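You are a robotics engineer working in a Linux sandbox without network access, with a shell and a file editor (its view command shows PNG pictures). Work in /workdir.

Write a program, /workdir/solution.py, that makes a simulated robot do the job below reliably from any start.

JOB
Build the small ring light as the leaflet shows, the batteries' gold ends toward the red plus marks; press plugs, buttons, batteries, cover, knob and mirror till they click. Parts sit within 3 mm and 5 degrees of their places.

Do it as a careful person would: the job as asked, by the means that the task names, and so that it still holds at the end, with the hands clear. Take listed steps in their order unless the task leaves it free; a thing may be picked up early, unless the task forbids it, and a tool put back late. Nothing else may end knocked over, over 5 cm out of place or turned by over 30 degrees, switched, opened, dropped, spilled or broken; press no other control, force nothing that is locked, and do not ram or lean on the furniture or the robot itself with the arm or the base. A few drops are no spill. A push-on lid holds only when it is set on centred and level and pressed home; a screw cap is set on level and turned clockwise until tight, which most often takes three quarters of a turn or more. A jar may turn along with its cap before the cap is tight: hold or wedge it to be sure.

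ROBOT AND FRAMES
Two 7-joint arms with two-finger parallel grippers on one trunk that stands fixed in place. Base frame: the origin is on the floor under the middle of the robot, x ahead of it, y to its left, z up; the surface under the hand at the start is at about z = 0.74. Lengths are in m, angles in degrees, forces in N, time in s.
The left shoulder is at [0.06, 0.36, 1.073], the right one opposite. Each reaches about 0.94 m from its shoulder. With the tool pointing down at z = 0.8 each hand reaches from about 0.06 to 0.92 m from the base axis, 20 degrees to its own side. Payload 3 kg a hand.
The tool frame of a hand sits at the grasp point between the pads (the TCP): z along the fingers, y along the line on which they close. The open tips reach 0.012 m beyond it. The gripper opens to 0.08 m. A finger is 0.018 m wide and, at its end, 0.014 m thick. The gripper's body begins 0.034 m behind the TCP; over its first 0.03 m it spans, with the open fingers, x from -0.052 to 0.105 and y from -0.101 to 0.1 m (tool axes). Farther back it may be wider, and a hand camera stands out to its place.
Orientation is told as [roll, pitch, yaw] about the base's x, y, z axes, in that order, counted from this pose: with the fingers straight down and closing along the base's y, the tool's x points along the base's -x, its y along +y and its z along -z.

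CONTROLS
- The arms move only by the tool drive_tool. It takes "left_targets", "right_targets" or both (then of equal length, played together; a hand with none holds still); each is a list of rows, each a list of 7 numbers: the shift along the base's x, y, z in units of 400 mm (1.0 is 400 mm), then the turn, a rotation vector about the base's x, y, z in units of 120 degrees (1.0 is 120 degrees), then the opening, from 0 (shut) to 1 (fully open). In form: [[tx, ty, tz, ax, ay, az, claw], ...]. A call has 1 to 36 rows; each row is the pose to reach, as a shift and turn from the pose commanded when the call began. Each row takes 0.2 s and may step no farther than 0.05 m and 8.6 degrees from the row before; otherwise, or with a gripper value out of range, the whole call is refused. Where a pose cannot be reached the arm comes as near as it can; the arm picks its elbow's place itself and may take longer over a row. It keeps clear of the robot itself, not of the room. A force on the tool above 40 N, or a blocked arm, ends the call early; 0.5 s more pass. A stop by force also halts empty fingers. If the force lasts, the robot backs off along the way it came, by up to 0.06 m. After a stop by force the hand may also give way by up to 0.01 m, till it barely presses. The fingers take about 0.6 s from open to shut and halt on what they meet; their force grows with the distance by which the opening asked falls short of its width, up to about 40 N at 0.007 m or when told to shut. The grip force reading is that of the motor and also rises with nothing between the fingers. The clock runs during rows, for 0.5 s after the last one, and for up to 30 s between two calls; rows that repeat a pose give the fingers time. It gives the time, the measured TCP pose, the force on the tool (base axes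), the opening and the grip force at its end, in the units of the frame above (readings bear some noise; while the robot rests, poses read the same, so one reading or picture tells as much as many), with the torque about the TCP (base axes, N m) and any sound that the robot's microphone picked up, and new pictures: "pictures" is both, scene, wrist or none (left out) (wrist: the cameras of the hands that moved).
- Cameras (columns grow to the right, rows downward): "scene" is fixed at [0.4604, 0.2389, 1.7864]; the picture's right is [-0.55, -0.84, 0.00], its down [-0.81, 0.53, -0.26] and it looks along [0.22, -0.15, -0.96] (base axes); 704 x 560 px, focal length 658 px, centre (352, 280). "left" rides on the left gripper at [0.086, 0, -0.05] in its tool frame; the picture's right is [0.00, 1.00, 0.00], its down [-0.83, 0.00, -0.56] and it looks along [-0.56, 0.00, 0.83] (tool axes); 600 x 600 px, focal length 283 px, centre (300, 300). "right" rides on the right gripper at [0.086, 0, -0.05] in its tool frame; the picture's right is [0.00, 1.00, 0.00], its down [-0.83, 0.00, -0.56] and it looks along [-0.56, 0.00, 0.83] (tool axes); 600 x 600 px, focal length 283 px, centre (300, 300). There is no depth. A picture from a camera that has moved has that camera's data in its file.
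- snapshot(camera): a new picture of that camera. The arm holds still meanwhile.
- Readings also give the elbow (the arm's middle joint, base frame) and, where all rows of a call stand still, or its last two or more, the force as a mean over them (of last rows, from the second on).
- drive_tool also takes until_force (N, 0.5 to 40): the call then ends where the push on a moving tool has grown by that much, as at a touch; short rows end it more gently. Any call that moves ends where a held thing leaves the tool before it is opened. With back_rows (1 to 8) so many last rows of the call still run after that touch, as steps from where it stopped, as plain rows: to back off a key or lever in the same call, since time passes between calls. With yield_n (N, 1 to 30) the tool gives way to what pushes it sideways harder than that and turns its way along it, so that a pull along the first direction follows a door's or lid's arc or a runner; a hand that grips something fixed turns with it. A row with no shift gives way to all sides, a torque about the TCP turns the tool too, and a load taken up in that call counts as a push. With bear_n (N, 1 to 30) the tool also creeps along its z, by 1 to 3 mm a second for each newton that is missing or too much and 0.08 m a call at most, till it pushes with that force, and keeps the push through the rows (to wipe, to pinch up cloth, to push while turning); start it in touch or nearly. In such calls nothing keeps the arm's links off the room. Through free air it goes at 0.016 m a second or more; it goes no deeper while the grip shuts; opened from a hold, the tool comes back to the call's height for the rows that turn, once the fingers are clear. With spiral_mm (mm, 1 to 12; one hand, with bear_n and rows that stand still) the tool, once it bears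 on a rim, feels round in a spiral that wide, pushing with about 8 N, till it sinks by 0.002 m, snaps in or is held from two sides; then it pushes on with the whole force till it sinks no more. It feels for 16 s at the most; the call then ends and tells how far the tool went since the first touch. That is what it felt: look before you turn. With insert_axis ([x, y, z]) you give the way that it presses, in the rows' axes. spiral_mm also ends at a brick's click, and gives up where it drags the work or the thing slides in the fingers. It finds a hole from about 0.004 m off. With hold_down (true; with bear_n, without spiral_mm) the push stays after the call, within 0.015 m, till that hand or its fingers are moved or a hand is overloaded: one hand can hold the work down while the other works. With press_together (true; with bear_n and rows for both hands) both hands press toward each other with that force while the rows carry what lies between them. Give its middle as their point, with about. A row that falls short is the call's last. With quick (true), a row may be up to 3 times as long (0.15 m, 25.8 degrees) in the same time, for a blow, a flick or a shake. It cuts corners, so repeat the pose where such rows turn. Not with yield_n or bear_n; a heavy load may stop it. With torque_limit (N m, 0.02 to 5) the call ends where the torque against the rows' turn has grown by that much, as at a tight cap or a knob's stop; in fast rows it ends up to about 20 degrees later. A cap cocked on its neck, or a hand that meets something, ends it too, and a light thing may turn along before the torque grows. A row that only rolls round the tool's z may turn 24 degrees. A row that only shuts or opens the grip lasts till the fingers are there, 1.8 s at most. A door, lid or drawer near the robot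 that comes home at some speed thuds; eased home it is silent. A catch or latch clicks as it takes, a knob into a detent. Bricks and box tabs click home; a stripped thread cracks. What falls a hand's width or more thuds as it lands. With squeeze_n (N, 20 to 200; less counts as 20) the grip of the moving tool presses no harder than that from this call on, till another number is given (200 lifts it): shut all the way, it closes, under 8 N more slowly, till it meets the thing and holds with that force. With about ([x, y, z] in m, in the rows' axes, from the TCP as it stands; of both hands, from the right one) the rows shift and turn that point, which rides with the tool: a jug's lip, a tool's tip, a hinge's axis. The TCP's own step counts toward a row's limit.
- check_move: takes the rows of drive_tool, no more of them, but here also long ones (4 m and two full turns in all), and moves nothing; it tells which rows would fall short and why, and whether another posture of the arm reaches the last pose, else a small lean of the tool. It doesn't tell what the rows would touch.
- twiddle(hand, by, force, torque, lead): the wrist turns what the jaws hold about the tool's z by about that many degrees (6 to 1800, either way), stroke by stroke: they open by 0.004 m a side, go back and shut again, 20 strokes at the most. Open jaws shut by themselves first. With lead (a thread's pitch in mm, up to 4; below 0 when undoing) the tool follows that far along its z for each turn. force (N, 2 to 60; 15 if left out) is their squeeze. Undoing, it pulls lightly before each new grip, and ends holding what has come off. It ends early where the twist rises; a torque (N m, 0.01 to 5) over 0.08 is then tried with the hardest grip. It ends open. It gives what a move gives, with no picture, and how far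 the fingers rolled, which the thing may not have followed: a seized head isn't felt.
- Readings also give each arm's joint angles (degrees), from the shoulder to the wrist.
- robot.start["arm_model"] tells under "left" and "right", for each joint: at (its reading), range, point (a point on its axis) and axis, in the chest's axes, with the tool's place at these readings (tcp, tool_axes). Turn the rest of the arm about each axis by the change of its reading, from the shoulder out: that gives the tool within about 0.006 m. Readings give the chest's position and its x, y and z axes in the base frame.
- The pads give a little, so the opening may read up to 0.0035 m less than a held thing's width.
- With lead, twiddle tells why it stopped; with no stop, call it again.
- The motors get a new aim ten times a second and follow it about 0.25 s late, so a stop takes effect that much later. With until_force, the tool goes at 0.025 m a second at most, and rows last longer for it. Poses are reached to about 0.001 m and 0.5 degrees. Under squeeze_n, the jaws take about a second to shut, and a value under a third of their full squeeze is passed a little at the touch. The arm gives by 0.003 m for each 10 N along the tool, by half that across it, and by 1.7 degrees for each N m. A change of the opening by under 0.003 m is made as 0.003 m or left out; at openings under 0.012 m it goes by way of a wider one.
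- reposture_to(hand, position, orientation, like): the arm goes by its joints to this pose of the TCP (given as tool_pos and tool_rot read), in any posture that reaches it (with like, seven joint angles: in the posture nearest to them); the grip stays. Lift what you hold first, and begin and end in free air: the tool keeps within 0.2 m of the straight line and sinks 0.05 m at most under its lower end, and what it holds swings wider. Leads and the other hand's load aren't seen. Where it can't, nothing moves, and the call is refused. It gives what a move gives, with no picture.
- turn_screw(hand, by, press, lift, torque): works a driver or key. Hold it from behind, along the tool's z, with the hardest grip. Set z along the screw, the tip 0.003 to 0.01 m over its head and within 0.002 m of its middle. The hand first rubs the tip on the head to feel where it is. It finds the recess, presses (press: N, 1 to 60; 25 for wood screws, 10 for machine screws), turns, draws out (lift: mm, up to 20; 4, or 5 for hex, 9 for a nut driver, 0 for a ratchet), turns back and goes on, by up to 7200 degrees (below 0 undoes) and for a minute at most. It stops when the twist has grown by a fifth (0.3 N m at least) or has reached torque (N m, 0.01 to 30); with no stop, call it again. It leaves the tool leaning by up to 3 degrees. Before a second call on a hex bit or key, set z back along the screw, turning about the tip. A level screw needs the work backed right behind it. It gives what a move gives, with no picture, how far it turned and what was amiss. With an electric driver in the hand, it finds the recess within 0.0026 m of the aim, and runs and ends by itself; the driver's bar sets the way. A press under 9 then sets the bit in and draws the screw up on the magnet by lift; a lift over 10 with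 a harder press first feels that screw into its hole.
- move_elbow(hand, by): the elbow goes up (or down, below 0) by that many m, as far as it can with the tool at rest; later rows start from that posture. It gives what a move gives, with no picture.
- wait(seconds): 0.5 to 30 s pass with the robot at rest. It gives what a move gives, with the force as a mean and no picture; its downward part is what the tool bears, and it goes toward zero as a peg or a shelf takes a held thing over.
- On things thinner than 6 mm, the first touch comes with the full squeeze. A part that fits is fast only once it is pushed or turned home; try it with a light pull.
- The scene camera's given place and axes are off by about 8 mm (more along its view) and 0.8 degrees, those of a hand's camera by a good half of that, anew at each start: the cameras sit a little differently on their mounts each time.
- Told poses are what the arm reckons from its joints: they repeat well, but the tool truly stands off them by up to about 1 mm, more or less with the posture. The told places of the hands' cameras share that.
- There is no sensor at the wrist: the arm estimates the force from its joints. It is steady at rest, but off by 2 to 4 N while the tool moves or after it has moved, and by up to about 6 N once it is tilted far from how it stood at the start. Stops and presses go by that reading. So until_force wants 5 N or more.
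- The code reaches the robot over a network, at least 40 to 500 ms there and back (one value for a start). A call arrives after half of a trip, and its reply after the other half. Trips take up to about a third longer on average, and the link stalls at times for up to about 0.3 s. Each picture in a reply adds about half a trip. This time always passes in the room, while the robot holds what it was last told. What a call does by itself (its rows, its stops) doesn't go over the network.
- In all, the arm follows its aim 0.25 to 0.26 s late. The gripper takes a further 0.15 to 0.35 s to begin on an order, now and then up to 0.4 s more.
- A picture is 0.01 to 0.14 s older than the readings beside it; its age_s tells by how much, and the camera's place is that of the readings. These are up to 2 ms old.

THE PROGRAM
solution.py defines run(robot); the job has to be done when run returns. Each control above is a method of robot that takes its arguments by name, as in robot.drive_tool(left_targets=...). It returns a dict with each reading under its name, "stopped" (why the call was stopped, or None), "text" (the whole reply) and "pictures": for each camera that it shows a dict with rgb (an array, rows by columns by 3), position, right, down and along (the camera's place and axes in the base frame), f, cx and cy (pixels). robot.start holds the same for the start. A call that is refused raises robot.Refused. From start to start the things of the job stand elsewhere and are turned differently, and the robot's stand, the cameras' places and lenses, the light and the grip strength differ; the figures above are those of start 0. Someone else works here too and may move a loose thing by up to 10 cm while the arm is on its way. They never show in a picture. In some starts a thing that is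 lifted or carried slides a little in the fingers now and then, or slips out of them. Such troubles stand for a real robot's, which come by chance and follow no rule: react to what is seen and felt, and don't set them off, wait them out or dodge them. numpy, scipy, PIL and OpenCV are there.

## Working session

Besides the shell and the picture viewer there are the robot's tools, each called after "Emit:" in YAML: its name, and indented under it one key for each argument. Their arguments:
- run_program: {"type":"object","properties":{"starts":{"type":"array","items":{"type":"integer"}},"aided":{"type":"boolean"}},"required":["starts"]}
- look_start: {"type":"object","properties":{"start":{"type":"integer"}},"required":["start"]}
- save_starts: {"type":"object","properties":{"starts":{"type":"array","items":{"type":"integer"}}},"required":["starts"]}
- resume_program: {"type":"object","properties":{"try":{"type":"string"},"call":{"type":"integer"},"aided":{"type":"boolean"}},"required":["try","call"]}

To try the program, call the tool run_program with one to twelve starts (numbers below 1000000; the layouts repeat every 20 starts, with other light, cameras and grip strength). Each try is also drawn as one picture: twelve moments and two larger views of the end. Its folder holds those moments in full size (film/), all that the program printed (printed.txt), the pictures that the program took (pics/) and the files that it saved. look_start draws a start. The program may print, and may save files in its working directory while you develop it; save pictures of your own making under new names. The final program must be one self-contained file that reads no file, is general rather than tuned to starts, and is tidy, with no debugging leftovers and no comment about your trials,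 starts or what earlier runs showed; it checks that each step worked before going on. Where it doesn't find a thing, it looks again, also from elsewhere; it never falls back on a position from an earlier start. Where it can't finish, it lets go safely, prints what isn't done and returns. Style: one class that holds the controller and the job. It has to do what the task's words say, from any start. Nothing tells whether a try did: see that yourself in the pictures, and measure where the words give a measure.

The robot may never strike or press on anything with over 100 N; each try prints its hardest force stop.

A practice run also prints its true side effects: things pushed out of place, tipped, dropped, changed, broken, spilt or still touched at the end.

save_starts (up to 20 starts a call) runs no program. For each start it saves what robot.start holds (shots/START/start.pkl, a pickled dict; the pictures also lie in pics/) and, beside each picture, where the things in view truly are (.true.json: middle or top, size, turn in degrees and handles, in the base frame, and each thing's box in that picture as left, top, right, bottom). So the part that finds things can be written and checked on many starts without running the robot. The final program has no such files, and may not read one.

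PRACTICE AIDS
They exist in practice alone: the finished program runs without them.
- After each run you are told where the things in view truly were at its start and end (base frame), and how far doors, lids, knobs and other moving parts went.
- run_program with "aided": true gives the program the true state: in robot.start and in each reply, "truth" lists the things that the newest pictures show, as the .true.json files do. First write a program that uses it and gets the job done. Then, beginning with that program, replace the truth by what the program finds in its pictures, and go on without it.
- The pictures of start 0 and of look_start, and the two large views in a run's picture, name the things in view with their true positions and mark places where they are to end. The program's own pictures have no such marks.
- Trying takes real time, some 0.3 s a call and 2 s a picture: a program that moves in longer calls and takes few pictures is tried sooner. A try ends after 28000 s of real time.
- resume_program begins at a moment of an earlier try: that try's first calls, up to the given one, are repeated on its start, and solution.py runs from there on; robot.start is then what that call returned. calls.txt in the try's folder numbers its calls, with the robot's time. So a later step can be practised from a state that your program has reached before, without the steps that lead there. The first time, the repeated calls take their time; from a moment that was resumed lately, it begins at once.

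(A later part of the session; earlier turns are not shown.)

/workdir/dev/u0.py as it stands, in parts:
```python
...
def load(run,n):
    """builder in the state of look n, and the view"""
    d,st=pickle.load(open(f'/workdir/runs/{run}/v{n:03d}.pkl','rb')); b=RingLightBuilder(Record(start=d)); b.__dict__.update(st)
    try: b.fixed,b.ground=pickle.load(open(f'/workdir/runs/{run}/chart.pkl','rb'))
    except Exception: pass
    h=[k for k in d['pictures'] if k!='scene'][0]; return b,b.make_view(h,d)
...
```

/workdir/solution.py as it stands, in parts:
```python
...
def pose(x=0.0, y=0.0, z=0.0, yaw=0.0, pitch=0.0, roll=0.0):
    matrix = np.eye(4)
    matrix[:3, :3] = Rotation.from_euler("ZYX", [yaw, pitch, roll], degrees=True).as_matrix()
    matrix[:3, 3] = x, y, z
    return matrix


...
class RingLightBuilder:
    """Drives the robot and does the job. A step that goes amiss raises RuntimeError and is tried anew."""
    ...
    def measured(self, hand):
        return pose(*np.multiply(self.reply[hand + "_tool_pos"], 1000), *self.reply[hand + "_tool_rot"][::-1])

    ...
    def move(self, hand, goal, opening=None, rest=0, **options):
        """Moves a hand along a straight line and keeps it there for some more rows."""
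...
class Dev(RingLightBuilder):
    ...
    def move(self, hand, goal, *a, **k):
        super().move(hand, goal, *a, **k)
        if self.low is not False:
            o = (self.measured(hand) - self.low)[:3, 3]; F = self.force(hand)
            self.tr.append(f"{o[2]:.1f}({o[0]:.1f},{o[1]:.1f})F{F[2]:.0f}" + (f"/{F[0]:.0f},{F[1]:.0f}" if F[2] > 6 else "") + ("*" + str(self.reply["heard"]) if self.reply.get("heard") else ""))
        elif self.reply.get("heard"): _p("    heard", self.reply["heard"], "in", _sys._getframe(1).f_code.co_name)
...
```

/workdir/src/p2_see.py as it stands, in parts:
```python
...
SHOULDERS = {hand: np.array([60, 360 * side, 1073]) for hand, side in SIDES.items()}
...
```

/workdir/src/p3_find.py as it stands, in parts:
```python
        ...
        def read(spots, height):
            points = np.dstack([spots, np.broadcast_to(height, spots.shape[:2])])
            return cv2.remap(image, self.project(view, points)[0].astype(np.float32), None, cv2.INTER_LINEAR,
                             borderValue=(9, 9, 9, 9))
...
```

```bash
cd /workdir; cat src/p5_job.py; cat dev/tail.py; cat dev/ed.py; cat lg.sh
```

```text
    # ---------------------------------------------------------------- finding things

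    def survey(self):
        """Finds the housing, how the cameras sit, the layout of the table and the parts."""
        views, found = [], []
        for hand, side in SIDES.items():
            self.travel(hand, pose(400, 150 * side, 1050), 80)
            views.append(self.look(hand))
            self.take_white(views[-1])
            found += self.find(views[-1], "housing", np.array([680, 0, self.table]), 300)
        if not found:
            self.search_housing(np.array([680, 0]))
        else:
            self.housing = max(found, key=lambda thing: thing.merit).pose
        over_trays = []
        for hand in ("right", "left"):
            middle = moved(self.housing, (-46, 0, 0))
            self.travel(hand, pose(middle[0] - 110, middle[1] + 250 * SIDES[hand], 980), 80)
            over_trays.append(self.look(hand))
            views += self.calibrate(hand)
        self.chart_table(over_trays + views)
        self.read_plus_marks(views[-5:])
        self.loose = []
        for view in over_trays:
            self.note_parts(view, PARTS, moved(view.tool, (100, 40 * SIDES[view.hand], 0)), 190)
        self.surveyed = True

    def calibrate(self, hand):
        """Looks at the housing from several sides to learn how the hand's camera sits."""
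        middle = moved(self.housing, (-23, 0, 0))
        views = [self.look_at(hand, middle, height, turn)
                 for height, turn in ((170, -25), (75, -50), (75, 0), (75, 50), (170, 25))]
        guess = self.find(views[-1], "housing", self.housing[:3, 3], 110)
        housing, support = self.adjust_mount(hand, views, at_height(guess[0].pose if guess else self.housing, TABLE))
        if support < 0.5:
            self.mount[hand] = LENS
            raise RuntimeError("the pictures of the housing do not agree")
        self.housing, self.table = housing, (self.table + housing[2, 3]) / 2
        return views

    def read_plus_marks(self, views):
        """Turns each battery's seat so that the gold end lies toward the red mark."""
        for seat in self.open_seats("battery"):
            spots = moved(self.housing @ seat.pose, [[(0, y, 0) for y in np.arange(5, 12) * side] for side in (-1, 1)])
            tints = [self.tints(view)(spots[..., :2], self.table + 5.7) for view in views]
            at_gold, at_blue = np.sum([likeness(tint, "red").sum(1) for tint in tints], 0)
            if at_blue > at_gold + 2:
                seat.pose = seat.pose @ pose(yaw=180)

    def viewpoints(self, near):
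        """Yields pictures and the points they show: first round a point, then all over the table."""
        middle = np.array([620, 0]) if self.housing is None else moved(self.housing, (-46, 0, 0))[:2]
        tour = [(near, 170, 0), (near, 170, 45), (near, 110, -45)]
        tour += [(middle + (x, y), height, 0) for x, height in ((-10, 240), (-90, 150), (70, 150)) for y in (290, 0, -290)]
        for point, height, turn in tour:
            hand = self.held.hand if self.held else min(SIDES, key=lambda h: np.linalg.norm(point - SHOULDERS[h][:2]))
            yield self.look_at(hand, point, height, turn), point

    def search_housing(self, near):
        for view, point in self.viewpoints(near):
            found = self.find(view, "housing", np.r_[point, self.table], 200)
            if found:
                self.housing = at_height(found[0].pose, self.table)
                return
        raise RuntimeError("the housing is nowhere to be seen")

    def search_part(self, kind):
        for view, point in self.viewpoints(self.last_seen.get(kind, self.housing[:2, 3])):
            self.note_parts(view, [kind], point, 190)
            if any(part.kind == kind for part in self.loose):
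                return
        raise RuntimeError(f"a {kind} is nowhere to be seen")

    def track_housing(self, view):
        """Corrects the housing's pose from a close picture; returns how far it had shifted."""
        hiders = [(SHAPES[self.held.seat.kind], view.tool @ np.linalg.inv(self.held.grip))] if self.held else []
        seen = self.refit([view], "housing", at_height(self.housing, self.table), (8, 8, 1, 0, 0, 4),
                          (1.5, 1.5, 0.7, 0, 0, 1), hiders=hiders)
        if seen.support < 0.45:
            self.search_housing(self.housing[:2, 3])
            raise RuntimeError("the housing was not where it had been")
        shift, self.housing = np.linalg.norm(seen.step[[0, 1, 5]]), seen.pose
        return shift

    def track_part(self, view, part):
        """Measures a loose part from a close picture."""
        known = PARTS[part.kind]
        ground = np.median(self.heights(part.pose)[cells(moved(part.pose, corners_of(SHAPES[part.kind])))])
        along_arc = [(66 * (np.cos(a) - 1), 66 * np.sin(a), 0, 0, 0, np.degrees(a)) for a in (0.14, -0.14)]
        starts = [np.zeros(6)] + (along_arc if part.kind in ("board", "diffuser") else [])
        fits = [self.refit([view], part.kind, at_height(part.pose, self.table + ground + stand), (6, 6, 0.5, 0, 0, 6),
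                           (6, 6, 0.5, 0, 0, 6), starts, axes=part.pose[:3, :3]) for stand in {known.stand, 0}]
        seen = max(fits, key=lambda fit: fit.support)
        self.last_seen[part.kind] = part.pose[:2, 3]
        if seen.support < 0.45:
            self.loose = [other for other in self.loose if other is not part]
            self.note_parts(view, [part.kind], part.pose[:3, 3], 120)
            raise RuntimeError(f"the {part.kind} was not where it had been")
        part.pose = seen.pose

    def track_held(self, view):
        """Measures how the part sits between the fingers."""
        held = self.held
        seen = self.refit([view], held.seat.kind, view.tool @ np.linalg.inv(held.grip), (4, 0.6, 4, 1, 8, 4),
                          (1, 0.3, 0.3, 0.3, 0.5, 1), axes=view.tool[:3, :3])
        if seen.support < 0.3:
            held.makeshift = True
        else:
            held.grip = np.linalg.inv(seen.pose) @ view.tool

    # ---------------------------------------------------------------- handling

    def grasp(self, hand, frame, gap):
        """Goes down round a thing and takes hold of it."""
        self.failed_grasps.append(frame)
        self.move(hand, at_height(frame, self.table + CARRY - 15), rest=1)
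        self.move(hand, frame, rest=2, until_force=12)
        if self.measured(hand)[2, 3] > frame[2, 3] + 1.5 and self.force(hand)[2] > 4:
            raise RuntimeError("a finger landed on something")
        self.move(hand, frame, 0, rest=3)
        if abs(self.gap(hand) - gap) > 1.5:
            raise RuntimeError(f"the fingers closed to {self.gap(hand):.1f} mm instead of {gap} mm")
        self.failed_grasps.pop()

    def let_go(self, hand, opening):
        self.held = None
        self.move(hand, self.aim[hand], opening, rest=2)
        self.rise(hand)

    def bring_housing_near(self):
        """Slides the housing by its ring to where the hands reach its seats."""
        shift = self.better_place()
        if not shift.any():
            return
        known, room = THINGS["housing"], self.finger_room("housing", self.housing)
        grips = [pose(yaw=angle) @ known.grip @ pose(yaw=flip) for angle in (40, 60, 80, -40, -60, -80) for flip in (0, 180)]
        cost, hand, grip = min(((sum(self.effort(hand, start @ self.housing @ grip, known.release, room)
                                     for start in (pose(), pose(*shift))), hand, grip)
                                for hand in SIDES for grip in grips), key=lambda way: way[0])
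        if cost == np.inf:
            raise RuntimeError("no hand reaches the housing")
        self.travel(hand, at_height(self.housing @ grip, self.table + CARRY), known.release)
        if self.track_housing(self.look(hand)) > 15:
            raise RuntimeError("the housing was not where it had been")
        frame = self.housing @ grip
        self.grasp(hand, frame, known.gap)
        try:
            self.move(hand, pose(*shift) @ frame, rest=1, until_force=15)
        finally:
            self.housing = at_height(pose(*(self.measured(hand) - frame)[:2, 3]) @ self.housing, self.table)
        self.let_go(hand, known.release)
        self.track_housing(self.look(hand))

    def pick(self, plan):
        part, hand, known = plan.part, plan.hand, PARTS[plan.part.kind]
        turn, expected = np.linalg.inv(part.pose) @ plan.lying, part.pose
        self.travel(hand, at_height(plan.lying @ plan.grip, self.table + CARRY), known.gap + MARGIN)
        self.track_part(self.look(hand), part)
        frame, room = part.pose @ turn @ plan.grip, self.finger_room(part.kind, part.pose)
        cost, x, y = min((self.effort(hand, frame @ pose(x, y), known.gap + MARGIN, room) + abs(x) + abs(y) / 4, x, y)
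                         for x in (0, 2.5, -2.5) for y in (0, 2, -2))
        if cost == np.inf or np.linalg.norm((part.pose - expected)[:2, 3]) > 12:
            return  # to plan anew
        self.grasp(hand, frame @ pose(x, y), known.gap)
        self.loose = [other for other in self.loose if other is not part]
        self.held = Record(hand=hand, seat=plan.seat, grip=plan.grip @ pose(x), makeshift=plan.makeshift, tries=0)
        self.rise(hand)

    def check_hold(self):
        """Notes that the part is lost if it is no longer between the fingers."""
        held = self.held
        if held and self.gap(held.hand) < PARTS[held.seat.kind].gap - 4:
            self.last_seen[held.seat.kind] = self.measured(held.hand)[:2, 3]
            self.held = None
        return self.held is not None

    def set_down(self):
        """Puts the held part on free ground, to be taken anew."""
        held, lying = self.held, self.free_spot(self.held)
        kind = held.seat.kind
        self.travel(held.hand, at_height(lying @ held.grip, self.table + CARRY))
        self.track_held(self.look(held.hand))
        self.lower(held.hand, lying @ held.grip, 6, most=3)
        self.loose.append(Record(kind=kind, pose=lying))
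        self.let_go(held.hand, PARTS[kind].gap + MARGIN)

    def place(self):
        """Puts the held part into its seat, or down where another grip can get it there."""
        held, hand, seat, known = self.held, self.held.hand, self.held.seat, PARTS[self.held.seat.kind]
        cost, seated = self.way_to_seat(hand, seat, held.grip)
        if cost == np.inf or held.makeshift or held.tries > 1 or slant(held.grip) > 12:
            return self.set_down()
        self.travel(hand, at_height(self.housing @ seated @ held.grip, self.table + CARRY))
        view = self.look(hand)
        if not self.check_hold():
            raise RuntimeError(f"the {seat.kind} slipped out")
        self.track_held(view)
        if self.track_housing(view) > 8 or held.makeshift or slant(held.grip) > 12:
            return
        held.tries += 1
        goal = self.housing @ seated @ held.grip
        crowded = seat.kind == "battery" and len(self.open_seats("battery")) == 1
        depth = 10 if crowded else known.snug  # a finger lands on the other battery
        start = max(HOUSING_TOP - seat.pose[2, 3], depth + 3)
        for offset in [(0, 0), *polar(1.2, np.arange(0, 360, 60))]:
            clicked, short = self.lower(hand, pose(*offset) @ goal, start, known.snug, 27 if known.snug else 4)
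            if clicked or short < depth + 1.5:
                break
            start = short + 3
        else:
            raise RuntimeError(f"the {seat.kind} does not go into its seat")
        self.let_go(hand, known.release)
        seat.filled = clicked or (self.press_home(hand, seat, seated) if known.snug else self.lies_in(hand, seat))
        if not seat.filled:
            self.last_seen[seat.kind] = goal[:2, 3]
            raise RuntimeError(f"the {seat.kind} is not home")

    def press_home(self, hand, seat, seated):
        """Presses on a part with the fingertips; returns whether it clicked."""
        top = corners_of(SHAPES[seat.kind])[:, 2].max()
        goal = self.housing @ seated @ pose(z=top + 12, yaw=heading(np.linalg.inv(self.housing @ seated) @ self.aim[hand]))
        self.move(hand, at_height(goal, self.table + CARRY), 9.5 if seat.kind == "plug" else 0, rest=3)
        clicked, _ = self.lower(hand, goal, 14, 10, 36)
        self.rise(hand)
        return clicked

    def lies_in(self, hand, seat):
        """Whether a picture shows a part level in its seat."""
        view = self.look(hand)
        housing = self.fit([view], "housing", self.housing, (2, 2, 0.7, 0, 0, 1), (5, 3, 2, 1.5),
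                           [(SHAPES[seat.kind], self.housing @ seat.pose)])
        seen = self.fit([view], seat.kind, housing.pose @ seat.pose, (2, 2, 2, 2, 2, 2), (5, 3, 2, 1.5))
        return seen.support > 0.3 and np.linalg.norm(seen.step[:3]) < 3 and np.linalg.norm(seen.step[3:]) < 4

    # ---------------------------------------------------------------- the job

    def advance(self):
        """Does the next small step of the job."""
        if not self.surveyed:
            return self.survey()
        kind = self.open_seats()[0].kind
        if self.check_hold():
            return self.place()
        self.bring_housing_near()
        if not any(part.kind == kind for part in self.loose):
            self.search_part(kind)
        self.pick(self.plan(kind))

    def get_clear(self):
        """Lifts the hands off the work, without anything but the part that is being carried."""
        self.check_hold()
        for hand in SIDES:
            if self.opening[hand] == 0 and not (self.held and self.held.hand == hand) and self.gap(hand) > 3:
                self.move(hand, self.aim[hand], self.gap(hand) + MARGIN, rest=2)
            self.rise(hand)

    def attempt(self, *steps):
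        """Does some steps in turn; returns whether they all went through."""
        try:
            for step in steps:
                step()
        except (RuntimeError, self.robot.Refused) as trouble:
            print(f"Trouble: {trouble}.")
            return False
        return True

    def build(self):
        patience = PATIENCE
        while self.open_seats() and patience > 0:
            left = len(self.open_seats())
            self.attempt(self.get_clear, self.advance)
            patience = PATIENCE if len(self.open_seats()) < left else patience - 1
        self.attempt(self.get_clear)
        if self.held:
            self.attempt(self.set_down)
        for hand in SIDES:
            self.attempt(lambda: self.park(hand))
        missing = [seat.kind for seat in self.open_seats()]
        print("Not done: " + ", ".join(missing) + "." if missing else "The ring light is built.")


def run(robot):
    RingLightBuilder(robot).build()


# ---- development logging
import pickle as _pk, time as _tm, sys as _sys, traceback as _tb
np.set_printoptions(precision=2, suppress=True, linewidth=220)
_LOG = open("log.txt", "w", buffering=1)
def _p(*a): print(*a, file=_LOG)
def _f(F): return f"[{F[0,3]:.1f} {F[1,3]:.1f} {F[2,3]:.1f} y{heading(F):.1f} s{slant(F):.1f}]"
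class Dev(RingLightBuilder):
    n = 0; low = False
    def look(self, hand):
        v = super().look(hand); self.n += 1
        st = {k: getattr(self, k) for k in ("mount", "white", "table", "housing", "seats", "loose", "held")}
        _pk.dump((self.reply, st), open(f"v{self.n:03d}.pkl", "wb"))
        _p(f"  look v{self.n:03d} {hand} {_f(v.tool)} t={self.reply['time_s']} from {_sys._getframe(1).f_code.co_name} q={self.reply[hand+'_joint angles']}")
        return v
    def chart_table(self, views):
        super().chart_table(views); _pk.dump((self.fixed, self.ground), open("chart.pkl", "wb"))
    def adjust_mount(self, hand, views, housing):
        r = super().adjust_mount(hand, views, housing); _p("  mount", hand, _f(housing), _f(r[0]), round(r[1], 2)); return r
    def refit(self, views, kind, frame, *a, **k):
        r = super().refit(views, kind, frame, *a, **k); _p(f"    refit {kind} in {_sys._getframe(1).f_code.co_name} {_f(r.pose)} step {r.step} sup {r.support:.2f}"); return r
    def fit(self, views, kind, frame, *a, **k):
        r = super().fit(views, kind, frame, *a, **k)
        if _sys._getframe(1).f_code.co_name not in ("refit", "find"): _p(f"    fit {kind} {_f(r.pose)} step {r.step} sup {r.support:.2f}")
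        return r
    def find(self, view, kind, *a, **k):
        r = super().find(view, kind, *a, **k)
        if r: _p(f"    find {kind}", *[f"{_f(t.pose)} {t.merit:.2f}" for t in r])
        return r
    def plan(self, kind):
        t = _tm.time(); r = super().plan(kind); _p(f"PLAN {kind} {r.hand} cost {r.cost:.1f} at {_f(r.lying @ r.grip)} makeshift {r.makeshift} cpu {_tm.time()-t:.1f}"); return r
    def better_place(self, *a):
        r = super().better_place(*a)
        if r.any(): _p("SLIDE", r)
        return r
    def free_spot(self, held):
        t = _tm.time(); r = super().free_spot(held); _p(f"SPOT {_f(r)} cpu {_tm.time()-t:.1f}"); return r
    def move(self, hand, goal, *a, **k):
        super().move(hand, goal, *a, **k)
        if self.low is not False:
            o = (self.measured(hand) - self.low)[:3, 3]; F = self.force(hand)
            self.tr.append(f"{o[2]:.1f}({o[0]:.1f},{o[1]:.1f})F{F[2]:.0f}" + (f"/{F[0]:.0f},{F[1]:.0f}" if F[2] > 6 else "") + ("*" + str(self.reply["heard"]) if self.reply.get("heard") else ""))
        elif self.reply.get("heard"): _p("    heard", self.reply["heard"], "in", _sys._getframe(1).f_code.co_name)
    def lower(self, hand, goal, *a, **k):
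        self.low, self.tr = goal, []
        try: r = super().lower(hand, goal, *a, **k)
        finally: self.low = False; _p("    lower", _f(goal), " ".join(self.tr))
        _p("    ->", r, "gap", round(self.gap(hand), 1)); return r
    def grasp(self, hand, frame, gap):
        try: super().grasp(hand, frame, gap)
        finally: _p(f"    grasp off {(self.measured(hand)-frame)[:3,3]} gap {self.gap(hand):.1f} F {self.force(hand)} grip {self.reply[hand+'_finger_force']}")
    def attempt(self, *steps):
        try:
            for step in steps: step()
        except (RuntimeError, self.robot.Refused) as t:
            w = ">".join(f.name for f in _tb.extract_tb(t.__traceback__)[1:])
            _p("TROUBLE", t, w); print("T:", str(t)[:70]); return False
        return True
def run(robot):
    Dev(robot).build(); _p("END")
import glob
def sub(old,new,count=1):
    hits=[p for p in sorted(glob.glob('/workdir/src/p*.py')) if old in open(p).read()]
    assert len(hits)==1,(len(hits),old[:80])
    s=open(hits[0]).read(); assert s.count(old)==count,(s.count(old),old[:80]); open(hits[0],'w').write(s.replace(old,new))
def meth(name,new):
    import re
    for p in sorted(glob.glob('/workdir/src/p*.py')):
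        s=open(p).read()
        m=re.search(r'(    @staticmethod\n)?    def %s\(.*?(?=\n    def |\n    @|\n    # ---|\n\ndef |\Z)'%name,s,re.S)
        if m: open(p,'w').write(s[:m.start()]+new.strip('\n')+'\n'+s[m.end():] if new else s[:m.start()]+s[m.end()+1:]); return
    raise KeyError(name)
#!/bin/bash
# lg.sh RUN FROM TO : compact log
sed 's/ q=.*//; s/np.float64//' /workdir/runs/$1/log.txt | awk -v a=$2 -v b=$3 '/look v/{n=substr($2,2)+0} n>=a && n<=b' | python3 -c "
import sys,re
for l in sys.stdin:
    l=l.rstrip()
    if l.startswith('    lower'):
        h,t=l.split('] ',1); t=t.split(' '); l=h+'] ..'+' '.join([x for i,x in enumerate(t) if i>len(t)-4 or not re.search(r'F-?[012]$',x)])
    print(re.sub(r' +',' ',l))
"
```

```bash
cd /workdir; ls runs | tail -12; ls dev; cat dev/u0.py; cat dev/u14.py; grep -E "TROUBLE|SLIDE|SPOT" runs/012_*/log.txt | cut -c1-170 | awk -F: '{c[$1]++; if (c[$1]<14) print}'
```

```text
009_start29
009_start32
009_start36
009_start38
010_start11
010_start6
011_start11
011_start6
012_start0
012_start3
012_start6
012_start7
ba.py
base.py
c1.py
core0.py
d1.py
d2.py
d3.py
d4.py
d5.py
d6.py
d7.py
d8.py
d9.py
e1.py
e2.py
e3.py
e4.py
e5.py
e6.py
ed.py
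geo.py
o1.py
o2.py
o3.py
o4.py
rec1.py
show.py
t0.py
t1.py
t2.py
t3.py
t4.py
tail.py
u0.py
u1.py
u10.py
u11.py
u12.py
u13.py
u14.py
u2.py
u3.py
u4.py
u5.py
u6.py
u7.py
u8.py
u9.py
vv.py
import pickle,sys,time,json,glob,os
exec(''.join(open(f).read() for f in sorted(glob.glob('/workdir/src/p*.py'))))
np.set_printoptions(precision=2,suppress=True,linewidth=200)
def rd(run,n): return pickle.load(open(f'/workdir/runs/{run}/{n}.pkl','rb'))
def V(b,run,n):
    d=rd(run,n); h=[k for k in d['pictures'] if k!='scene'][0]; return b.make_view(h,d)
def draw(b,view,kind,frame,hiders=(),size=450):
    sh=SHAPES[kind] if isinstance(kind,str) else kind
    q=b.outline(view,sh,frame,[*hiders]+([(hand_shape(view.gap),view.tool)] if isinstance(kind,str) else []))[1]
    if not len(q): return np.zeros((size,size,3),np.uint8)
    lo=q.min(0)-8; hi=q.max(0)+8; k=size/max(hi-lo); M=np.array([[k,0,-lo[0]*k],[0,k,-lo[1]*k]])
    im=cv2.warpAffine((255*(view.rgb[...,::-1]/255.)**.7).astype(np.uint8),M,(size,size),flags=cv2.INTER_CUBIC)
    for u in (q-lo)*k: cv2.circle(im,(int(u[0]*16),int(u[1]*16)),14,(255,0,255),-1,16,4)
    return im[::-1,::-1].copy()
def sheet(ims,k=4,name='v'):
    ims=list(ims)
    while len(ims)%k: ims.append(ims[0]*0)
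    cv2.imwrite(f'/workdir/tmp/{name}.png',np.vstack([np.hstack(ims[i:i+k]) for i in range(0,len(ims),k)]))
NAMES={'housing':'housing','board':'board','diffuser':'diffuser','plug':'plug','button':'button','blue battery':'battery','cover':'cover','mirror':'mirror','knob':'knob'}
REST={'board':751.6,'battery':747.3,'housing':740}
def things(tr):
    out=[]
    for t in tr:
        k=[v for n,v in NAMES.items() if n in t['name']]
        if not k: continue
        k=k[0]; c=np.array(t['centre'])*1000; a=t['yaw']+90
        off={'housing':46.5,'board':11.5,'diffuser':11.5}.get(k,0)
        out.append((k,pose(*(c[:2]+polar(off,a)),REST.get(k,743.6),a)))
    return out
def truth(s):
    tr={}
    for c in('left','right','scene'):
        for t in json.load(open(f'/workdir/shots/{s%20}/pics/000_{c}.true.json'))['things']: tr[(t['name'],tuple(t['centre']))]=t
    return things(tr.values())
S9=[20,21,23,26,27,28,29,32,36,38]
def white_of(rgb):
    p=rgb[::4,::4].reshape(-1,3).astype(float)+1; u=np.log(p[:,0]/p[:,1]); v=np.log(p[:,2]/p[:,1])
    p=p[(u>-.04)&(u<.2)&(v>-.2)&(v<0)]; return np.median(p[p[:,1]>=np.median(p[:,1])],0)
def setup(s):
    b=RingLightBuilder(Record(start=pickle.load(open(f'/workdir/shots/{s%20}/start.pkl','rb')))); f=f'/workdir/tmp/cal{s}.pkl'; b.mount={h:LENS.copy() for h in('left','right')}
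    if s==11: N={'left':[('004_start11',n) for n in 'La0 La2 La4 Lb0 Lb2 Lb4 Lc2 Ld2'.split()],'right':[('004_start11',n) for n in 'Ra0 Ra1 Ra2 Ra3 Ra4 Re0'.split()]}; W={h:pickle.load(open('/workdir/shots/11/start.pkl','rb'))['pictures'][h]['rgb'] for h in N}
    else: N={h:[(f'009_start{s}',f'{h}_c{i}') for i in range(5)] for h in b.mount}; W={h:rd(f'009_start{s}',h+'_s0')['pictures'][h]['rgb'] for h in N}
    b.white={h:white_of(W[h]) for h in W}; b.balance={h:w[1]/w for h,w in b.white.items()}
    if not os.path.exists(f):
        H=[p for k,p in truth(s) if k=='housing'][0]; R={h:b.adjust_mount(h,[V(b,*n) for n in N[h]],H) for h in N}; print(s,[(r[0][:3,3],heading(r[0]).round(2),round(r[1],2)) for r in R.values()])
        pickle.dump((b.mount,{h:R[h][0] for h in R}),open(f,'wb'))
    b.mount,b.H=pickle.load(open(f,'rb')); b.mount['above']=pose(roll=180); return b
def S(H,r,a,z): return H@pose(*polar(r,a),z,a)
def A(x,y,z,a): return pose(x,y,z,a)@pose(66)
H11=pose(571.1,-9.8,740,11.25)
L11=[('board0',A(458.2,302.9,752,-3.85),S(H11,66,60,5),16.5,0),('board1',A(515.9,299.1,752,-3.9),S(H11,66,180,5),16.5,0),('board2',A(573.5,295.2,752,-3.9),S(H11,66,-60,5),16.5,0),
('plug0',pose(517.2,168.7,744),S(H11,66,0,7.8),15.5,0),('plug1',pose(569.2,165.2,744),S(H11,66,120,7.8),15.5,0),('plug2',pose(620.6,161.7,744),S(H11,66,-120,7.8),15.5,0),
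('diff0',A(467.5,-339.3,744,-2.77),S(H11,66,60,7.8),18.5,-90),('diff1',A(525.4,-342.1,744,-2.77),S(H11,66,180,7.8),18.5,-90),('diff2',A(583.3,-344.9,744,-2.77),S(H11,66,-60,7.8),18.5,90),
('button0',pose(536.3,-212.2,744),S(H11,66,0,21.4),15.3,0),('button1',pose(591.3,-214.9,744),S(H11,66,120,21.4),15.3,0),('button2',pose(646.5,-217.7,744),S(H11,66,-120,21.4),15.3,0),
('batt0',pose(432.9,253.4,747.6,-3.84),H11@pose(-103,0,9.7),17,-90),('batt1',pose(438.6,338,747.6,-3.84),H11@pose(-121,0,9.7),17,-90),
('mirror',pose(460.9,-256.6,744),S(H11,0,0,11.6),15,0),('knob',pose(446.3,173.5,744),H11@pose(-156,0,10),17,0),('cover',pose(453.2,-371.6,744,-2.83),H11@pose(-112,0,22.6),15.2,0)]
def kn(n): k=n.rstrip('012'); return {'diff':'diffuser','batt':'battery'}.get(k,k)
def alltruth(s):
    T=truth(s); P=[p for k,p in T if k=='plug']; P.sort(key=lambda p:p[0,3]); B=[p for k,p in T if k=='button']; B.sort(key=lambda p:p[0,3])
    return T+[('knob',P[0]@pose(-71,0)),('mirror',B[0]@pose(-73.2,-48))]
def labels(b,v,k,F):
    lab=np.zeros((600,600),np.uint8); cs=[]
    for own,(sh,G) in ((1,(SHAPES[k],F)),(0,(hand_shape(v.gap),v.tool))):
        for c,p in sh:
            uv,d=b.project(v,moved(G,p))
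            if d.min()<5: continue
            if c not in cs: cs.append(c)
            cv2.fillConvexPoly(lab,(cv2.convexHull(uv.astype('f'))*16).astype('i'),cs.index(c)+1,8,4)
    return {c:cv2.erode((lab==i+1).astype('B'),np.ones((3,3)))>0 for i,c in enumerate(cs) if c}
def load(run,n):
    """builder in the state of look n, and the view"""
    d,st=pickle.load(open(f'/workdir/runs/{run}/v{n:03d}.pkl','rb')); b=RingLightBuilder(Record(start=d)); b.__dict__.update(st)
    try: b.fixed,b.ground=pickle.load(open(f'/workdir/runs/{run}/chart.pkl','rb'))
    except Exception: pass
    h=[k for k in d['pictures'] if k!='scene'][0]; return b,b.make_view(h,d)
def ortho(b,v,c,half,z,k=2):
    g=np.stack(np.mgrid[half:-half:-1/k,half:-half:-1/k],-1)+c[:2]
    uv=b.project(v,np.dstack([g,np.full(g.shape[:2],z)]))[0].astype('f')
    return (255*(cv2.remap(v.rgb,uv,None,cv2.INTER_CUBIC)[...,::-1].clip(0,255)/255)**.8).astype('B'),g
def ff(F): return f"[{F[0,3]:.1f} {F[1,3]:.1f} {F[2,3]:.1f} y{heading(F):.1f} s{slant(F):.1f}]"
exec(open('u0.py').read())
ims=[]
for s in S9:
    b=setup(s); b.housing=b.H['left']; t=time.time()
    vs=[V(b,f'009_start{s}',f'{h}_{n}') for n in('s1','s0','c0','c2','c4') for h in SIDES]
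    print(s,[(np.round(t[0]),t[1].round(1)) for t in b.find_trays(vs)]); b.chart_table(vs)
    for v in vs[:2]: b.note_parts(v,PARTS,moved(v.tool,(100,40*SIDES[v.hand],0)),190)
    b.read_plus_marks(vs[4:]); b.surveyed=True
    sh=b.better_place(); b.housing=pose(*sh)@b.housing; o=[]
    im=np.zeros((*GRID.shape[:2],3),np.uint8); im[b.ground==0]=(200,200,200); im[b.ground>0]=(100,200,100); im[b.fixed>4]=(0,0,120); im[b.fixed>50]=(0,0,250); im[b.heights()>b.fixed]=(255,0,0)
    n=len(b.loose)
    for k in PARTS:
        for i in range(len(PARTS[k].seats)):
            try:
                p=b.plan(k); b.loose=[q for q in b.loose if q is not p.part]; o.append(f'{k[:3]}{p.hand[0].upper()}{p.cost:.0f}')
                if p.cost>=30:
                    F=b.free_spot(Record(hand=p.hand,seat=p.seat,grip=p.grip)); q=Record(kind=k,pose=F); o[-1]+=f'>{b.direct_effort(q,p.seat,b.finger_room(k,F)):.0f}'
                    for _,pc in SHAPES[k]: stamp(im,moved(F,pc),(0,160,255))
                p.seat.filled=True
            except (RuntimeError,ValueError) as e: o.append(k[:3]+'XX')
    print('   ',n,sh,[round(heading(q.pose)) for q in b.seats if q.kind=='battery'],*o,round(time.time()-t))
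    ims.append(cv2.resize(im[::-1,::-1][100:400,50:750],None,fx=.7,fy=.7,interpolation=3))
sheet(ims,3)
runs/012_start0/log.txt:SLIDE [-90 -60]
runs/012_start0/log.txt:SLIDE [-10   0]
runs/012_start0/log.txt:SPOT [580.0 20.0 740.1 y90.0 s0.0] cpu 10.6
runs/012_start0/log.txt:TROUBLE the battery does not go into its seat advance>place
runs/012_start0/log.txt:TROUBLE the battery does not go into its seat advance>place
runs/012_start0/log.txt:SPOT [560.0 30.0 740.1 y-120.0 s0.0] cpu 2.3
runs/012_start3/log.txt:SLIDE [-60  30]
runs/012_start3/log.txt:SLIDE [-10   0]
runs/012_start3/log.txt:SLIDE [  0 -40]
runs/012_start3/log.txt:SLIDE [  0 -40]
runs/012_start3/log.txt:TROUBLE the diffuser does not go into its seat advance>place
runs/012_start3/log.txt:TROUBLE the diffuser does not go into its seat advance>place
runs/012_start3/log.txt:SPOT [580.0 70.0 740.1 y120.0 s0.0] cpu 11.4
runs/012_start3/log.txt:TROUBLE the right hand did not arrive: stopped in row 13 (right hand): the arm was blocked; the commanded pose is now the measured one advance>pic
runs/012_start3/log.txt:TROUBLE the right hand did not arrive: stopped in row 2 (right hand): the arm was blocked (forearm on something outside); the commanded pose is no
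runs/012_start3/log.txt:TROUBLE the knob was not where it had been advance>pick>track_part
runs/012_start3/log.txt:TROUBLE the right hand did not arrive: stopped in row 10 (right hand): the arm was blocked; the commanded pose is now the measured one <lambda>>pa
runs/012_start6/log.txt:TROUBLE the right hand did not arrive: stopped in row 8 (right hand): the arm was blocked (forearm on something outside); the commanded pose is no
runs/012_start6/log.txt:SLIDE [-50   0]
runs/012_start6/log.txt:SLIDE [-10   0]
runs/012_start6/log.txt:SPOT [560.0 110.0 739.7 y-120.0 s0.0] cpu 8.2
runs/012_start6/log.txt:SPOT [590.0 -270.0 739.7 y-90.0 s0.0] cpu 8.8
runs/012_start6/log.txt:SPOT [590.0 -270.0 739.7 y-90.0 s0.0] cpu 6.6
runs/012_start6/log.txt:SPOT [590.0 -270.0 739.7 y-90.0 s0.0] cpu 5.6
runs/012_start6/log.txt:SPOT [590.0 -270.0 739.7 y-90.0 s0.0] cpu 5.9
runs/012_start6/log.txt:SPOT [590.0 -270.0 739.7 y-90.0 s0.0] cpu 8.2
runs/012_start6/log.txt:SPOT [590.0 -270.0 739.7 y-90.0 s0.0] cpu 7.2
runs/012_start6/log.txt:SPOT [590.0 -270.0 739.7 y-90.0 s0.0] cpu 11.6
runs/012_start7/log.txt:SLIDE [-50 -30]
runs/012_start7/log.txt:SPOT [630.0 60.0 740.2 y-30.0 s0.0] cpu 4.8
runs/012_start7/log.txt:SPOT [590.0 20.0 740.2 y-30.0 s0.0] cpu 2.3
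runs/012_start7/log.txt:SPOT [590.0 -500.0 740.2 y-15.0 s0.0] cpu 2.0
runs/012_start7/log.txt:SPOT [600.0 30.0 740.2 y-60.0 s0.0] cpu 4.9
runs/012_start7/log.txt:SPOT [600.0 30.0 740.2 y-60.0 s0.0] cpu 1.9
runs/012_start7/log.txt:SPOT [590.0 390.0 740.2 y-0.0 s0.0] cpu 2.0
runs/012_start7/log.txt:SPOT [590.0 390.0 740.2 y-0.0 s0.0] cpu 2.0
runs/012_start7/log.txt:SPOT [590.0 390.0 740.2 y-0.0 s0.0] cpu 2.1
runs/012_start7/log.txt:SPOT [590.0 390.0 740.2 y-0.0 s0.0] cpu 2.0
runs/012_start7/log.txt:SPOT [590.0 390.0 740.2 y-0.0 s0.0] cpu 2.1
runs/012_start7/log.txt:SPOT [590.0 390.0 740.2 y-0.0 s0.0] cpu 1.7
runs/012_start7/log.txt:SPOT [590.0 390.0 740.2 y-0.0 s0.0] cpu 2.3
```

```bash
cd /workdir; python3 -c "
import pickle,glob
f=sorted(glob.glob('shots/*/start.pkl'))[0]
s=pickle.load(open(f,'rb'))
print(s.keys())
import pprint
pprint.pprint(s['arm_model'],compact=True,width=200)
"; ls shots; cat shots/0/pics/*scene.true.json | head -c 1500
```

```text
dict_keys(['stopped', 'text', 'time_s', 'left_tool_pos', 'left_tool_rot', 'left_ft_force', 'left_wrist_torque', 'left_finger_gap', 'left_finger_force', 'left_joint angles', 'left_elbow', 'right_tool_pos', 'right_tool_rot', 'right_ft_force', 'right_wrist_torque', 'right_finger_gap', 'right_finger_force', 'right_joint angles', 'right_elbow', 'chest position', 'chest axes', 'pictures', 'arm_model'])
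{'left': {'at': [6.07, -14.2, 6.41, 143.83, 2.04, 50.29, 11.02],
          'axis': [[0.0, 0.0, -1.0], [0.1057, 0.9944, 0.0], [0.244, -0.0259, -0.9694], [0.2127, 0.9767, 0.0274], [-0.7554, 0.1466, 0.6387], [0.1906, 0.9817, 0.0], [-0.0004, 0.0, 1.0]],
          'point': [[0.06, 0.36, 0.0], [0.06, 0.36, 0.0], [-0.0171, 0.3682, 0.3063], [0.061, 0.3506, 0.3265], [0.4022, 0.2814, 0.1446], [0.4022, 0.2814, 0.1446], [0.4886, 0.2646, 0.0377]],
          'range': [[-164.0, 164.0], [-99.0, 99.0], [-164.0, 164.0], [6.0, 174.0], [-164.0, 164.0], [-33.0, 179.0], [-209.0, 119.0]],
          'slides': [False, False, False, False, False, False, False],
          'tcp': [0.4886, 0.2646, -0.0623],
          'tool_axes': [[-1.0, -0.0005, -0.0004], [-0.0005, 1.0, 0.0], [0.0004, 0.0, -1.0]]},
 'right': {'at': [21.49, -3.66, 5.29, 132.0, 0.43, 51.65, 26.49],
           'axis': [[0.0, 0.0, 1.0], [-0.3663, 0.9305, 0.0], [-0.0593, -0.0234, 0.998], [-0.4504, 0.8928, -0.0059], [0.7018, 0.3499, -0.6205], [-0.4463, 0.8949, 0.0], [-0.0001, -0.0001, -1.0]],
           'point': [[0.06, -0.36, 0.0], [0.06, -0.36, 0.0], [0.0413, -0.3674, 0.3154], [0.1147, -0.3303, 0.3206], [0.4298, -0.1725, 0.147], [0.4298, -0.1725, 0.147], [0.5085, -0.1332, 0.04]],
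           'range': [[-164.0, 164.0], [-99.0, 99.0], [-164.0, 164.0], [6.0, 174.0], [-164.0, 164.0], [-33.0, 179.0], [-209.0, 119.0]],
           'slides': [False, False, False, False, False, False, False],
           'tcp': [0.5085, -0.1332, -0.06],
           'tool_axes': [[-1.0, -0.0003, 0.0001], [-0.0003, 1.0, -0.0001], [-0.0001, -0.0001, -1.0]]}}
0
1
10
11
12
13
14
15
16
17
18
19
2
3
4
5
6
7
8
9
{"time_s": 0.0, "things": [{"name": "ring light housing", "centre": [0.738, 0.167, 0.753], "size": [0.166, 0.259, 0.027], "yaw": -96.0, "tilt": 0, "foot_top_z": [0.74, 0.767], "box": [236, 216, 357, 369]}, {"name": "curved lamp board", "centre": [0.786, 0.476, 0.757], "size": [0.13, 0.048, 0.01], "yaw": -95.0, "tilt": 0, "foot_top_z": [0.752, 0.762], "box": [80, 350, 157, 397]}, {"name": "curved diffuser", "centre": [0.771, -0.206, 0.75], "size": [0.13, 0.048, 0.013], "yaw": -87.0, "tilt": 0, "foot_top_z": [0.744, 0.757], "box": [446, 135, 506, 181]}, {"name": "curved lamp board", "centre": [0.728, 0.481, 0.757], "size": [0.13, 0.048, 0.01], "yaw": -95.0, "tilt": 0, "foot_top_z": [0.752, 0.762], "box": [95, 382, 172, 431]}, {"name": "curved diffuser", "centre": [0.713, -0.209, 0.75], "size": [0.13, 0.048, 0.013], "yaw": -87.0, "tilt": 0, "foot_top_z": [0.744, 0.757], "box": [468, 159, 528, 207]}, {"name": "curved lamp board", "centre": [0.671, 0.486, 0.757], "size": [0.13, 0.048, 0.01], "yaw": -95.0, "tilt": 0, "foot_top_z": [0.752, 0.762], "box": [110, 416, 188, 465]}, {"name": "curved diffuser", "centre": [0.655, -0.212, 0.75], "size": [0.13, 0.048, 0.013], "yaw": -87.0, "tilt": 0, "foot_top_z": [0.744, 0.757], "box": [490, 185, 551, 233]}, {"name": "link plug", "centre": [0.776, 0.346, 0.748], "size": [0.017, 0.017, 0.009], "yaw": -95.0, "tilt": 0, "foot_top_z": [0.744, 0.753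], "box": [186, 324, 198, 336]}, {"name": "lock button", "centre": [0.766, -0.076, 0.749], "size": 
```

```bash
cd /workdir/dev; cat > w1.py <<'E'
exec(open('u0.py').read())
run=sys.argv[1]
for f in sorted(glob.glob(f'/workdir/runs/{run}/v*.pkl')):
    d,st=pickle.load(open(f,'rb')); h=[k for k in d['pictures']][0]
    if h!=sys.argv[2]: continue
    p=np.array(d[h+'_tool_pos'])*1000; e=np.array(d[h+'_elbow'])*1000; a=(p-SHOULDERS[h])[:2]; a/=np.linalg.norm(a); off=(e-SHOULDERS[h])[:2]@np.array([-a[1],a[0]])
    print(f[-7:-4],p.round(0),round(d[h+'_tool_rot'][2]),'elb',e.round(0),'off',round(off),np.round(d[h+'_joint angles']).astype(int))
E
python3 w1.py 012_start3 right | cut -c1-130; grep -n "blocked" ../runs/012_start3/calls.txt | head -3;  head -c 600 ../runs/012_start3/calls.txt
```

```text
002 [ 400. -150. 1050.] 0 elb [ -11. -350. 1392.] off 46 [ 13 -26  18 147   9  58  24]
003 [ 595. -244.  980.] 0 elb [ 175. -341. 1378.] off -6 [  2   6  10 125  -2  49  14]
004 [681.  10. 910.] 4 elb [ 305. -247. 1256.] off -28 [ 21  42  13  82 -10  57  32]
005 [736.   9. 815.] -21 elb [ 342. -220. 1159.] off -12 [25 60  7 63 -7 58 52]
006 [732.  16. 815.] 29 elb [ 348. -230. 1156.] off -27 [ 20  61  14  62 -15  58   7]
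007 [728.  23. 815.] 79 elb [ 353. -240. 1153.] off -42 [ 17  62  22  62 -22  59 -40]
008 [701. -24. 910.] 54 elb [ 321. -277. 1251.] off -48 [ 11  43  22  82 -18  58 -17]
020 [727. -10. 802.] 28 elb [ 352. -252. 1172.] off -40 [ 16  58  18  70 -19  54   8]
021 [716. -11. 802.] 28 elb [ 349. -254. 1183.] off -42 [ 16  56  17  74 -18  52   9]
025 [716. -11. 802.] 27 elb [ 349. -255. 1182.] off -43 [ 15  56  18  74 -19  52  10]
026 [716. -52. 802.] 27 elb [ 350. -279. 1200.] off -50 [ 10  53  19  81 -20  49   8]
033 [716. -53. 802.] 27 elb [ 350. -280. 1200.] off -51 [ 10  53  19  81 -20  49   9]
034 [716. -93. 802.] 26 elb [ 349. -302. 1214.] off -55 [  6  50  20  86 -21  47   7]
039 [ 708. -343.  802.] -95 elb [ 324. -389. 1263.] off -36 [-10  40  12 104 -12  38 104]
040 [702.  31. 802.] -14 elb [ 355. -254. 1163.] off -63 [ 13  61  28  70 -29  56  58]
041 [704.  30. 802.] -13 elb [ 356. -254. 1161.] off -63 [ 13  61  28  69 -29  57  57]
042 [581.  70. 802.] 30 elb [ 341. -266. 1209.] off -106 [  9  53  38  90 -36  55  29]
046 [ 766. -346.  802.] -95 elb [ 349. -418. 1214.] off -64 [-18  51  23  87 -24  48 109]
047 [625. -53. 802.] 106 elb [ 360. -393. 1197.] off -172 [-19  59  55 101 -59  55 -44]
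048 [625. -53. 802.] 106 elb [ 360. -395. 1196.] off -174 [-20  59  55 101 -60  54 -44]
049 [ 650. -339.  801.] 85 elb [ 289. -524. 1238.] off -172 [-49  50  53 114 -57  46 -48]
050 [735. -83. 801.] 46 elb [ 374. -350. 1161.] off -110 [ -9  64  44  77 -48  59  -1]
051 [734. -81. 802.] 46 elb [ 375. -351. 1160.] off -112 [ -9  64  45  77 -48  59  -1]
052 [ 657. -208.  802.] 15 elb [ 327. -433. 1246.] off -137 [-27  47  43 109 -46  44  28]
053 [752. -18. 802.] 16 elb [ 374. -288. 1124.] off -75 [  3  70  41  60 -43  64  27]
054 [ 767. -217.  802.] 15 elb [ 367. -404. 1176.] off -104 [-18  60  40  80 -43  56  18]
055 [641.  10. 803.] 46 elb [ 364. -327. 1189.] off -136 [ -5  59  47  90 -51  55  13]
056 [ 712. -212.  803.] 15 elb [ 347. -422. 1216.] off -124 [-23  53  42  96 -44  49  23]
057 [672. -99. 802.] 16 elb [ 354. -374. 1215.] off -128 [-14  53  43  96 -45  50  33]
062 [ 582. -250.  802.] 15 elb [ 285. -460. 1287.] off -144 [-38  38  47 126 -50  37  31]
063 [690. -34. 802.] 16 elb [ 368. -334. 1179.] off -119 [ -6  60  44  84 -47  56  35]
068 [ 570. -364.  802.] -5 elb [ 247. -513. 1293.] off -152 [-54  37  49 131 -52  35  40]
069 [580. -65. 802.] 16 elb [ 341. -394. 1236.] off -168 [-20  50  52 112 -55  47  48]
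1 1.9 s drive_tool
2 3.6 s drive_tool
3 4.6 s drive_tool
4 12.5 s drive_tool
5 14.6 s drive_tool
6 15.6 s drive_tool
7 22.4 s drive_tool
8 23.3 s drive_tool
9 26.0 s drive_tool
10 26.9 s drive_tool
11 28.8 s drive_tool
12 29.7 s drive_tool
13 32.2 s drive_tool
14 33.2 s drive_tool
15 35.7 s drive_tool
16 36.6 s drive_tool
17 38.5 s drive_tool
18 39.4 s drive_tool
19 47.2 s drive_tool
20 49.5 s drive_tool
21 50.4 s drive_tool
22 53.1 s drive_tool
23 54.1 s drive_tool
24 56.0 s drive_tool
25 56.9 s drive_tool
26 59.4 s drive_tool
27 60.3 s drive_tool
28 62.8 s drive_tool
29 63.7 s drive_tool
30 
```

```bash
cd /workdir; cat > dev/x1.py <<'E'

def run(robot):
    b=RingLightBuilder(robot); h='right'
    def rep(tag):
        r=b.reply; print(tag,r['time_s'],np.round(b.measured(h)[:3,3],1),np.round(r[h+'_tool_rot'],1),'elb',r[h+'_elbow'],np.round(r[h+'_joint angles']).astype(int),r['stopped'])
    b.move(h,pose(650,-300,900),rest=1); rep('a')
    b.move(h,pose(650,-300,900,85),rest=1); rep('roll85')
    b.reply=robot.move_elbow(hand=h,by=0.3); rep('elbow'); print(b.reply['text'][:300])
    b.reply=robot.move_elbow(hand=h,by=0.3); rep('elbow'); print(b.reply['text'][:200])
    b.move(h,pose(650,-300,900,-60),rest=1); rep('roll-60')
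    b.reply=robot.move_elbow(hand=h,by=0.3); rep('elbow')
    b.move(h,pose(700,0,900,100),rest=1); rep('far100')
    b.reply=robot.move_elbow(hand=h,by=0.1); rep('elbow')
    b.reply=robot.reposture_to(hand=h,position=[0.48,-0.33,1.02],orientation=[0,0,30],like=[4,0,0,135,0,48,-26]); b.aim[h]=b.measured(h); rep('repost'); print(b.reply['text'][:300])
    b.reply=robot.reposture_to(hand=h,position=[0.7,-0.3,0.85],orientation=[0,0,120],like=[5,45,0,90,0,45,-115]); b.aim[h]=b.measured(h); rep('repost')
    b.reply=robot.reposture_to(hand=h,position=[0.7,0.0,0.85],orientation=[0,0,-60],like=[30,55,0,70,0,55,90]); b.aim[h]=b.measured(h); rep('repost')
E
cat src/p*.py dev/x1.py > solution.py
```

```text
(no output)
```

Emit:
run_program:
  starts: [11]

```text
start 11: the program crashed; ended at 26 s after 12 calls; force stops 0; side effects: none; picture: runs/013_start11/film.png
truly, at the start (base frame, m): ring light housing middle [0.525, -0.019, 0.753], turned -79.0 degrees; curved lamp board middle [0.628, 0.29, 0.757], turned -94.0 degrees; curved diffuser middle [0.637, -0.348, 0.75], turned -93.0 degrees; curved lamp board middle [0.57, 0.295, 0.757], turned -94.0 degrees; curved diffuser middle [0.579, -0.345, 0.75], turned -93.0 degrees; curved lamp board middle [0.512, 0.299, 0.757], turned -94.0 degrees; curved diffuser middle [0.521, -0.342, 0.75], turned -93.0 degrees; link plug middle [0.62, 0.161, 0.748], turned -94.0 degrees; lock button middle [0.645, -0.219, 0.749], turned -93.0 degrees; link plug middle [0.568, 0.164, 0.748], turned -94.0 degrees; lock button middle [0.59, -0.216, 0.749], turned -93.0 degrees; link plug middle [0.517, 0.168, 0.748], turned -94.0 degrees; lock button middle [0.535, -0.213, 0.749], turned -93.0 degrees; blue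 battery middle [0.438, 0.337, 0.755], turned -94.0 degrees; blue battery middle [0.432, 0.252, 0.755], turned -94.0 degrees; battery cover middle [0.452, -0.372, 0.749], turned -93.0 degrees
truly, at the end (base frame, m): ring light housing middle [0.525, -0.019, 0.753], turned -79.0 degrees; curved lamp board middle [0.628, 0.29, 0.757], turned -94.0 degrees; curved diffuser middle [0.637, -0.348, 0.75], turned -93.0 degrees; curved lamp board middle [0.57, 0.295, 0.757], turned -94.0 degrees; curved diffuser middle [0.579, -0.345, 0.75], turned -93.0 degrees; curved lamp board middle [0.512, 0.299, 0.757], turned -94.0 degrees; curved diffuser middle [0.521, -0.342, 0.75], turned -93.0 degrees; link plug middle [0.62, 0.161, 0.748], turned -94.0 degrees; lock button middle [0.645, -0.219, 0.749], turned -93.0 degrees; link plug middle [0.568, 0.164, 0.748], turned -94.0 degrees; lock button middle [0.59, -0.216, 0.749], turned -93.0 degrees; link plug middle [0.517, 0.168, 0.748], turned -94.0 degrees; lock button middle [0.535, -0.213, 0.749], turned -93.0 degrees; blue battery middle [0.438, 0.337, 0.755], turned -94.0 degrees; blue battery middle [0.432, 0.252, 0.755], turned -94.0 degrees; battery cover middle [0.452, -0.372, 0.749], turned -93.0 degrees
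, -0.3691, 1.3382] [ -9  22  16 118  -8  42 -73] None
time_s: 6.2
left_tool_pos: [0.5536, 0.1451, 1.041]
left_tool_rot: [0.0, 0.0, 0.1]
left_ft_force: [-2.1, -0.7, 0.2]
left_wrist_torque: [-0.06, -0.28, -0.05]
left_finger_gap: 0.08
left_finger_force: 0.0
left_joint angles: [18.4, 0.2, 5.1, 122.9, 0.0, 56.9, 23.6]
left_elbow: [0.1369, 0.327, 1.3888]
rig
elbow 7.2 [ 650.2 -299.9  900.4] [ 0.2  0.1 85. ] elb [0.2512, -0.3691, 1.3382] [ -9  22  16 118  -8  42 -73] None
time_s: 7.2
left_tool_pos: [0.5536, 0.1451, 1.041]
left_tool_rot: [0.0, 0.0, 0.1]
left_ft_force: [-2.1, -0.8, 0.2]
left_wrist_torque: [-0.06, -0.29, -0.05]
left_finger_gap: 0.08
left_finger_force: 0.1
roll-60 12.0 [ 649.9 -299.5  899.3] [ -0.2   0.  -59.8] elb [0.2471, -0.3291, 1.339] [ 12  21  -7 118   4  42  63] None
elbow 12.9 [ 649.9 -299.5  899.5] [ -0.2   0.  -59.8] elb [0.2471, -0.3291, 1.339] [ 12  21  -7 118   4  42  63] None
far100 19.4 [ 6.998e+02 -3.000e-01  8.997e+02] [-0.3 -0.1 99.9] elb [0.3449, -0.2991, 1.2208] [  2  51  39  78 -34  62 -54] None
elbow 20.4 [ 6.998e+02 -3.000e-01  8.997e+02] [-0.3 -0.1 99.9] elb [0.3449, -0.2991, 1.2208] [  2  51  39  78 -34  62 -54] None
repost 23.2 [ 479.6 -330.4 1020.3] [ 0.1 -0.4 30. ] elb [0.0381, -0.3591, 1.3992] [  2 -18   2 146   1  52 -27] None
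time_s: 23.2
left_tool_pos: [0.5533, 0.1449, 1.0411]
left_tool_rot: [0.0, 0.0, 0.1]
left_ft_force: [-1.9, 1.3, 1.3]
left_wrist_torque: [-0.27, -0.23, -0.05]
left_finger_gap: 0.08
left_finger_force: 0.1
left_joint angles: [18.4, 0.2, 5.1, 122.9, 0.0, 56.9, 23.6]
left_elbow: [0.1369, 0.327, 1.3888]
ri
repost 25.9 [ 700.3 -299.9  849.5] [  0.2   0.  120. ] elb [0.304, -0.3751, 1.29] [  -8   34   15  106  -12   42 -107] None
Traceback (most recent call last):
  File "solution.py", line 1113, in run
    b.reply=robot.reposture_to(hand=h,position=[0.7,0.0,0.85],orientation=[0,0,-60],like=[30,55,0,70,0,55,90]); b.aim[h]=b.measured(h); rep('repost')
            ~~~~~~~~~~~~~~~~~~^^^^^^^^^^^^^^^^^^^^^^^^^^^^^^^^^^^^^^^^^^^^^^^^^^^^^^^^^^^^^^^^^^^^^^^^^^^^^^^^
Refused: it found no way there; nothing moved
```

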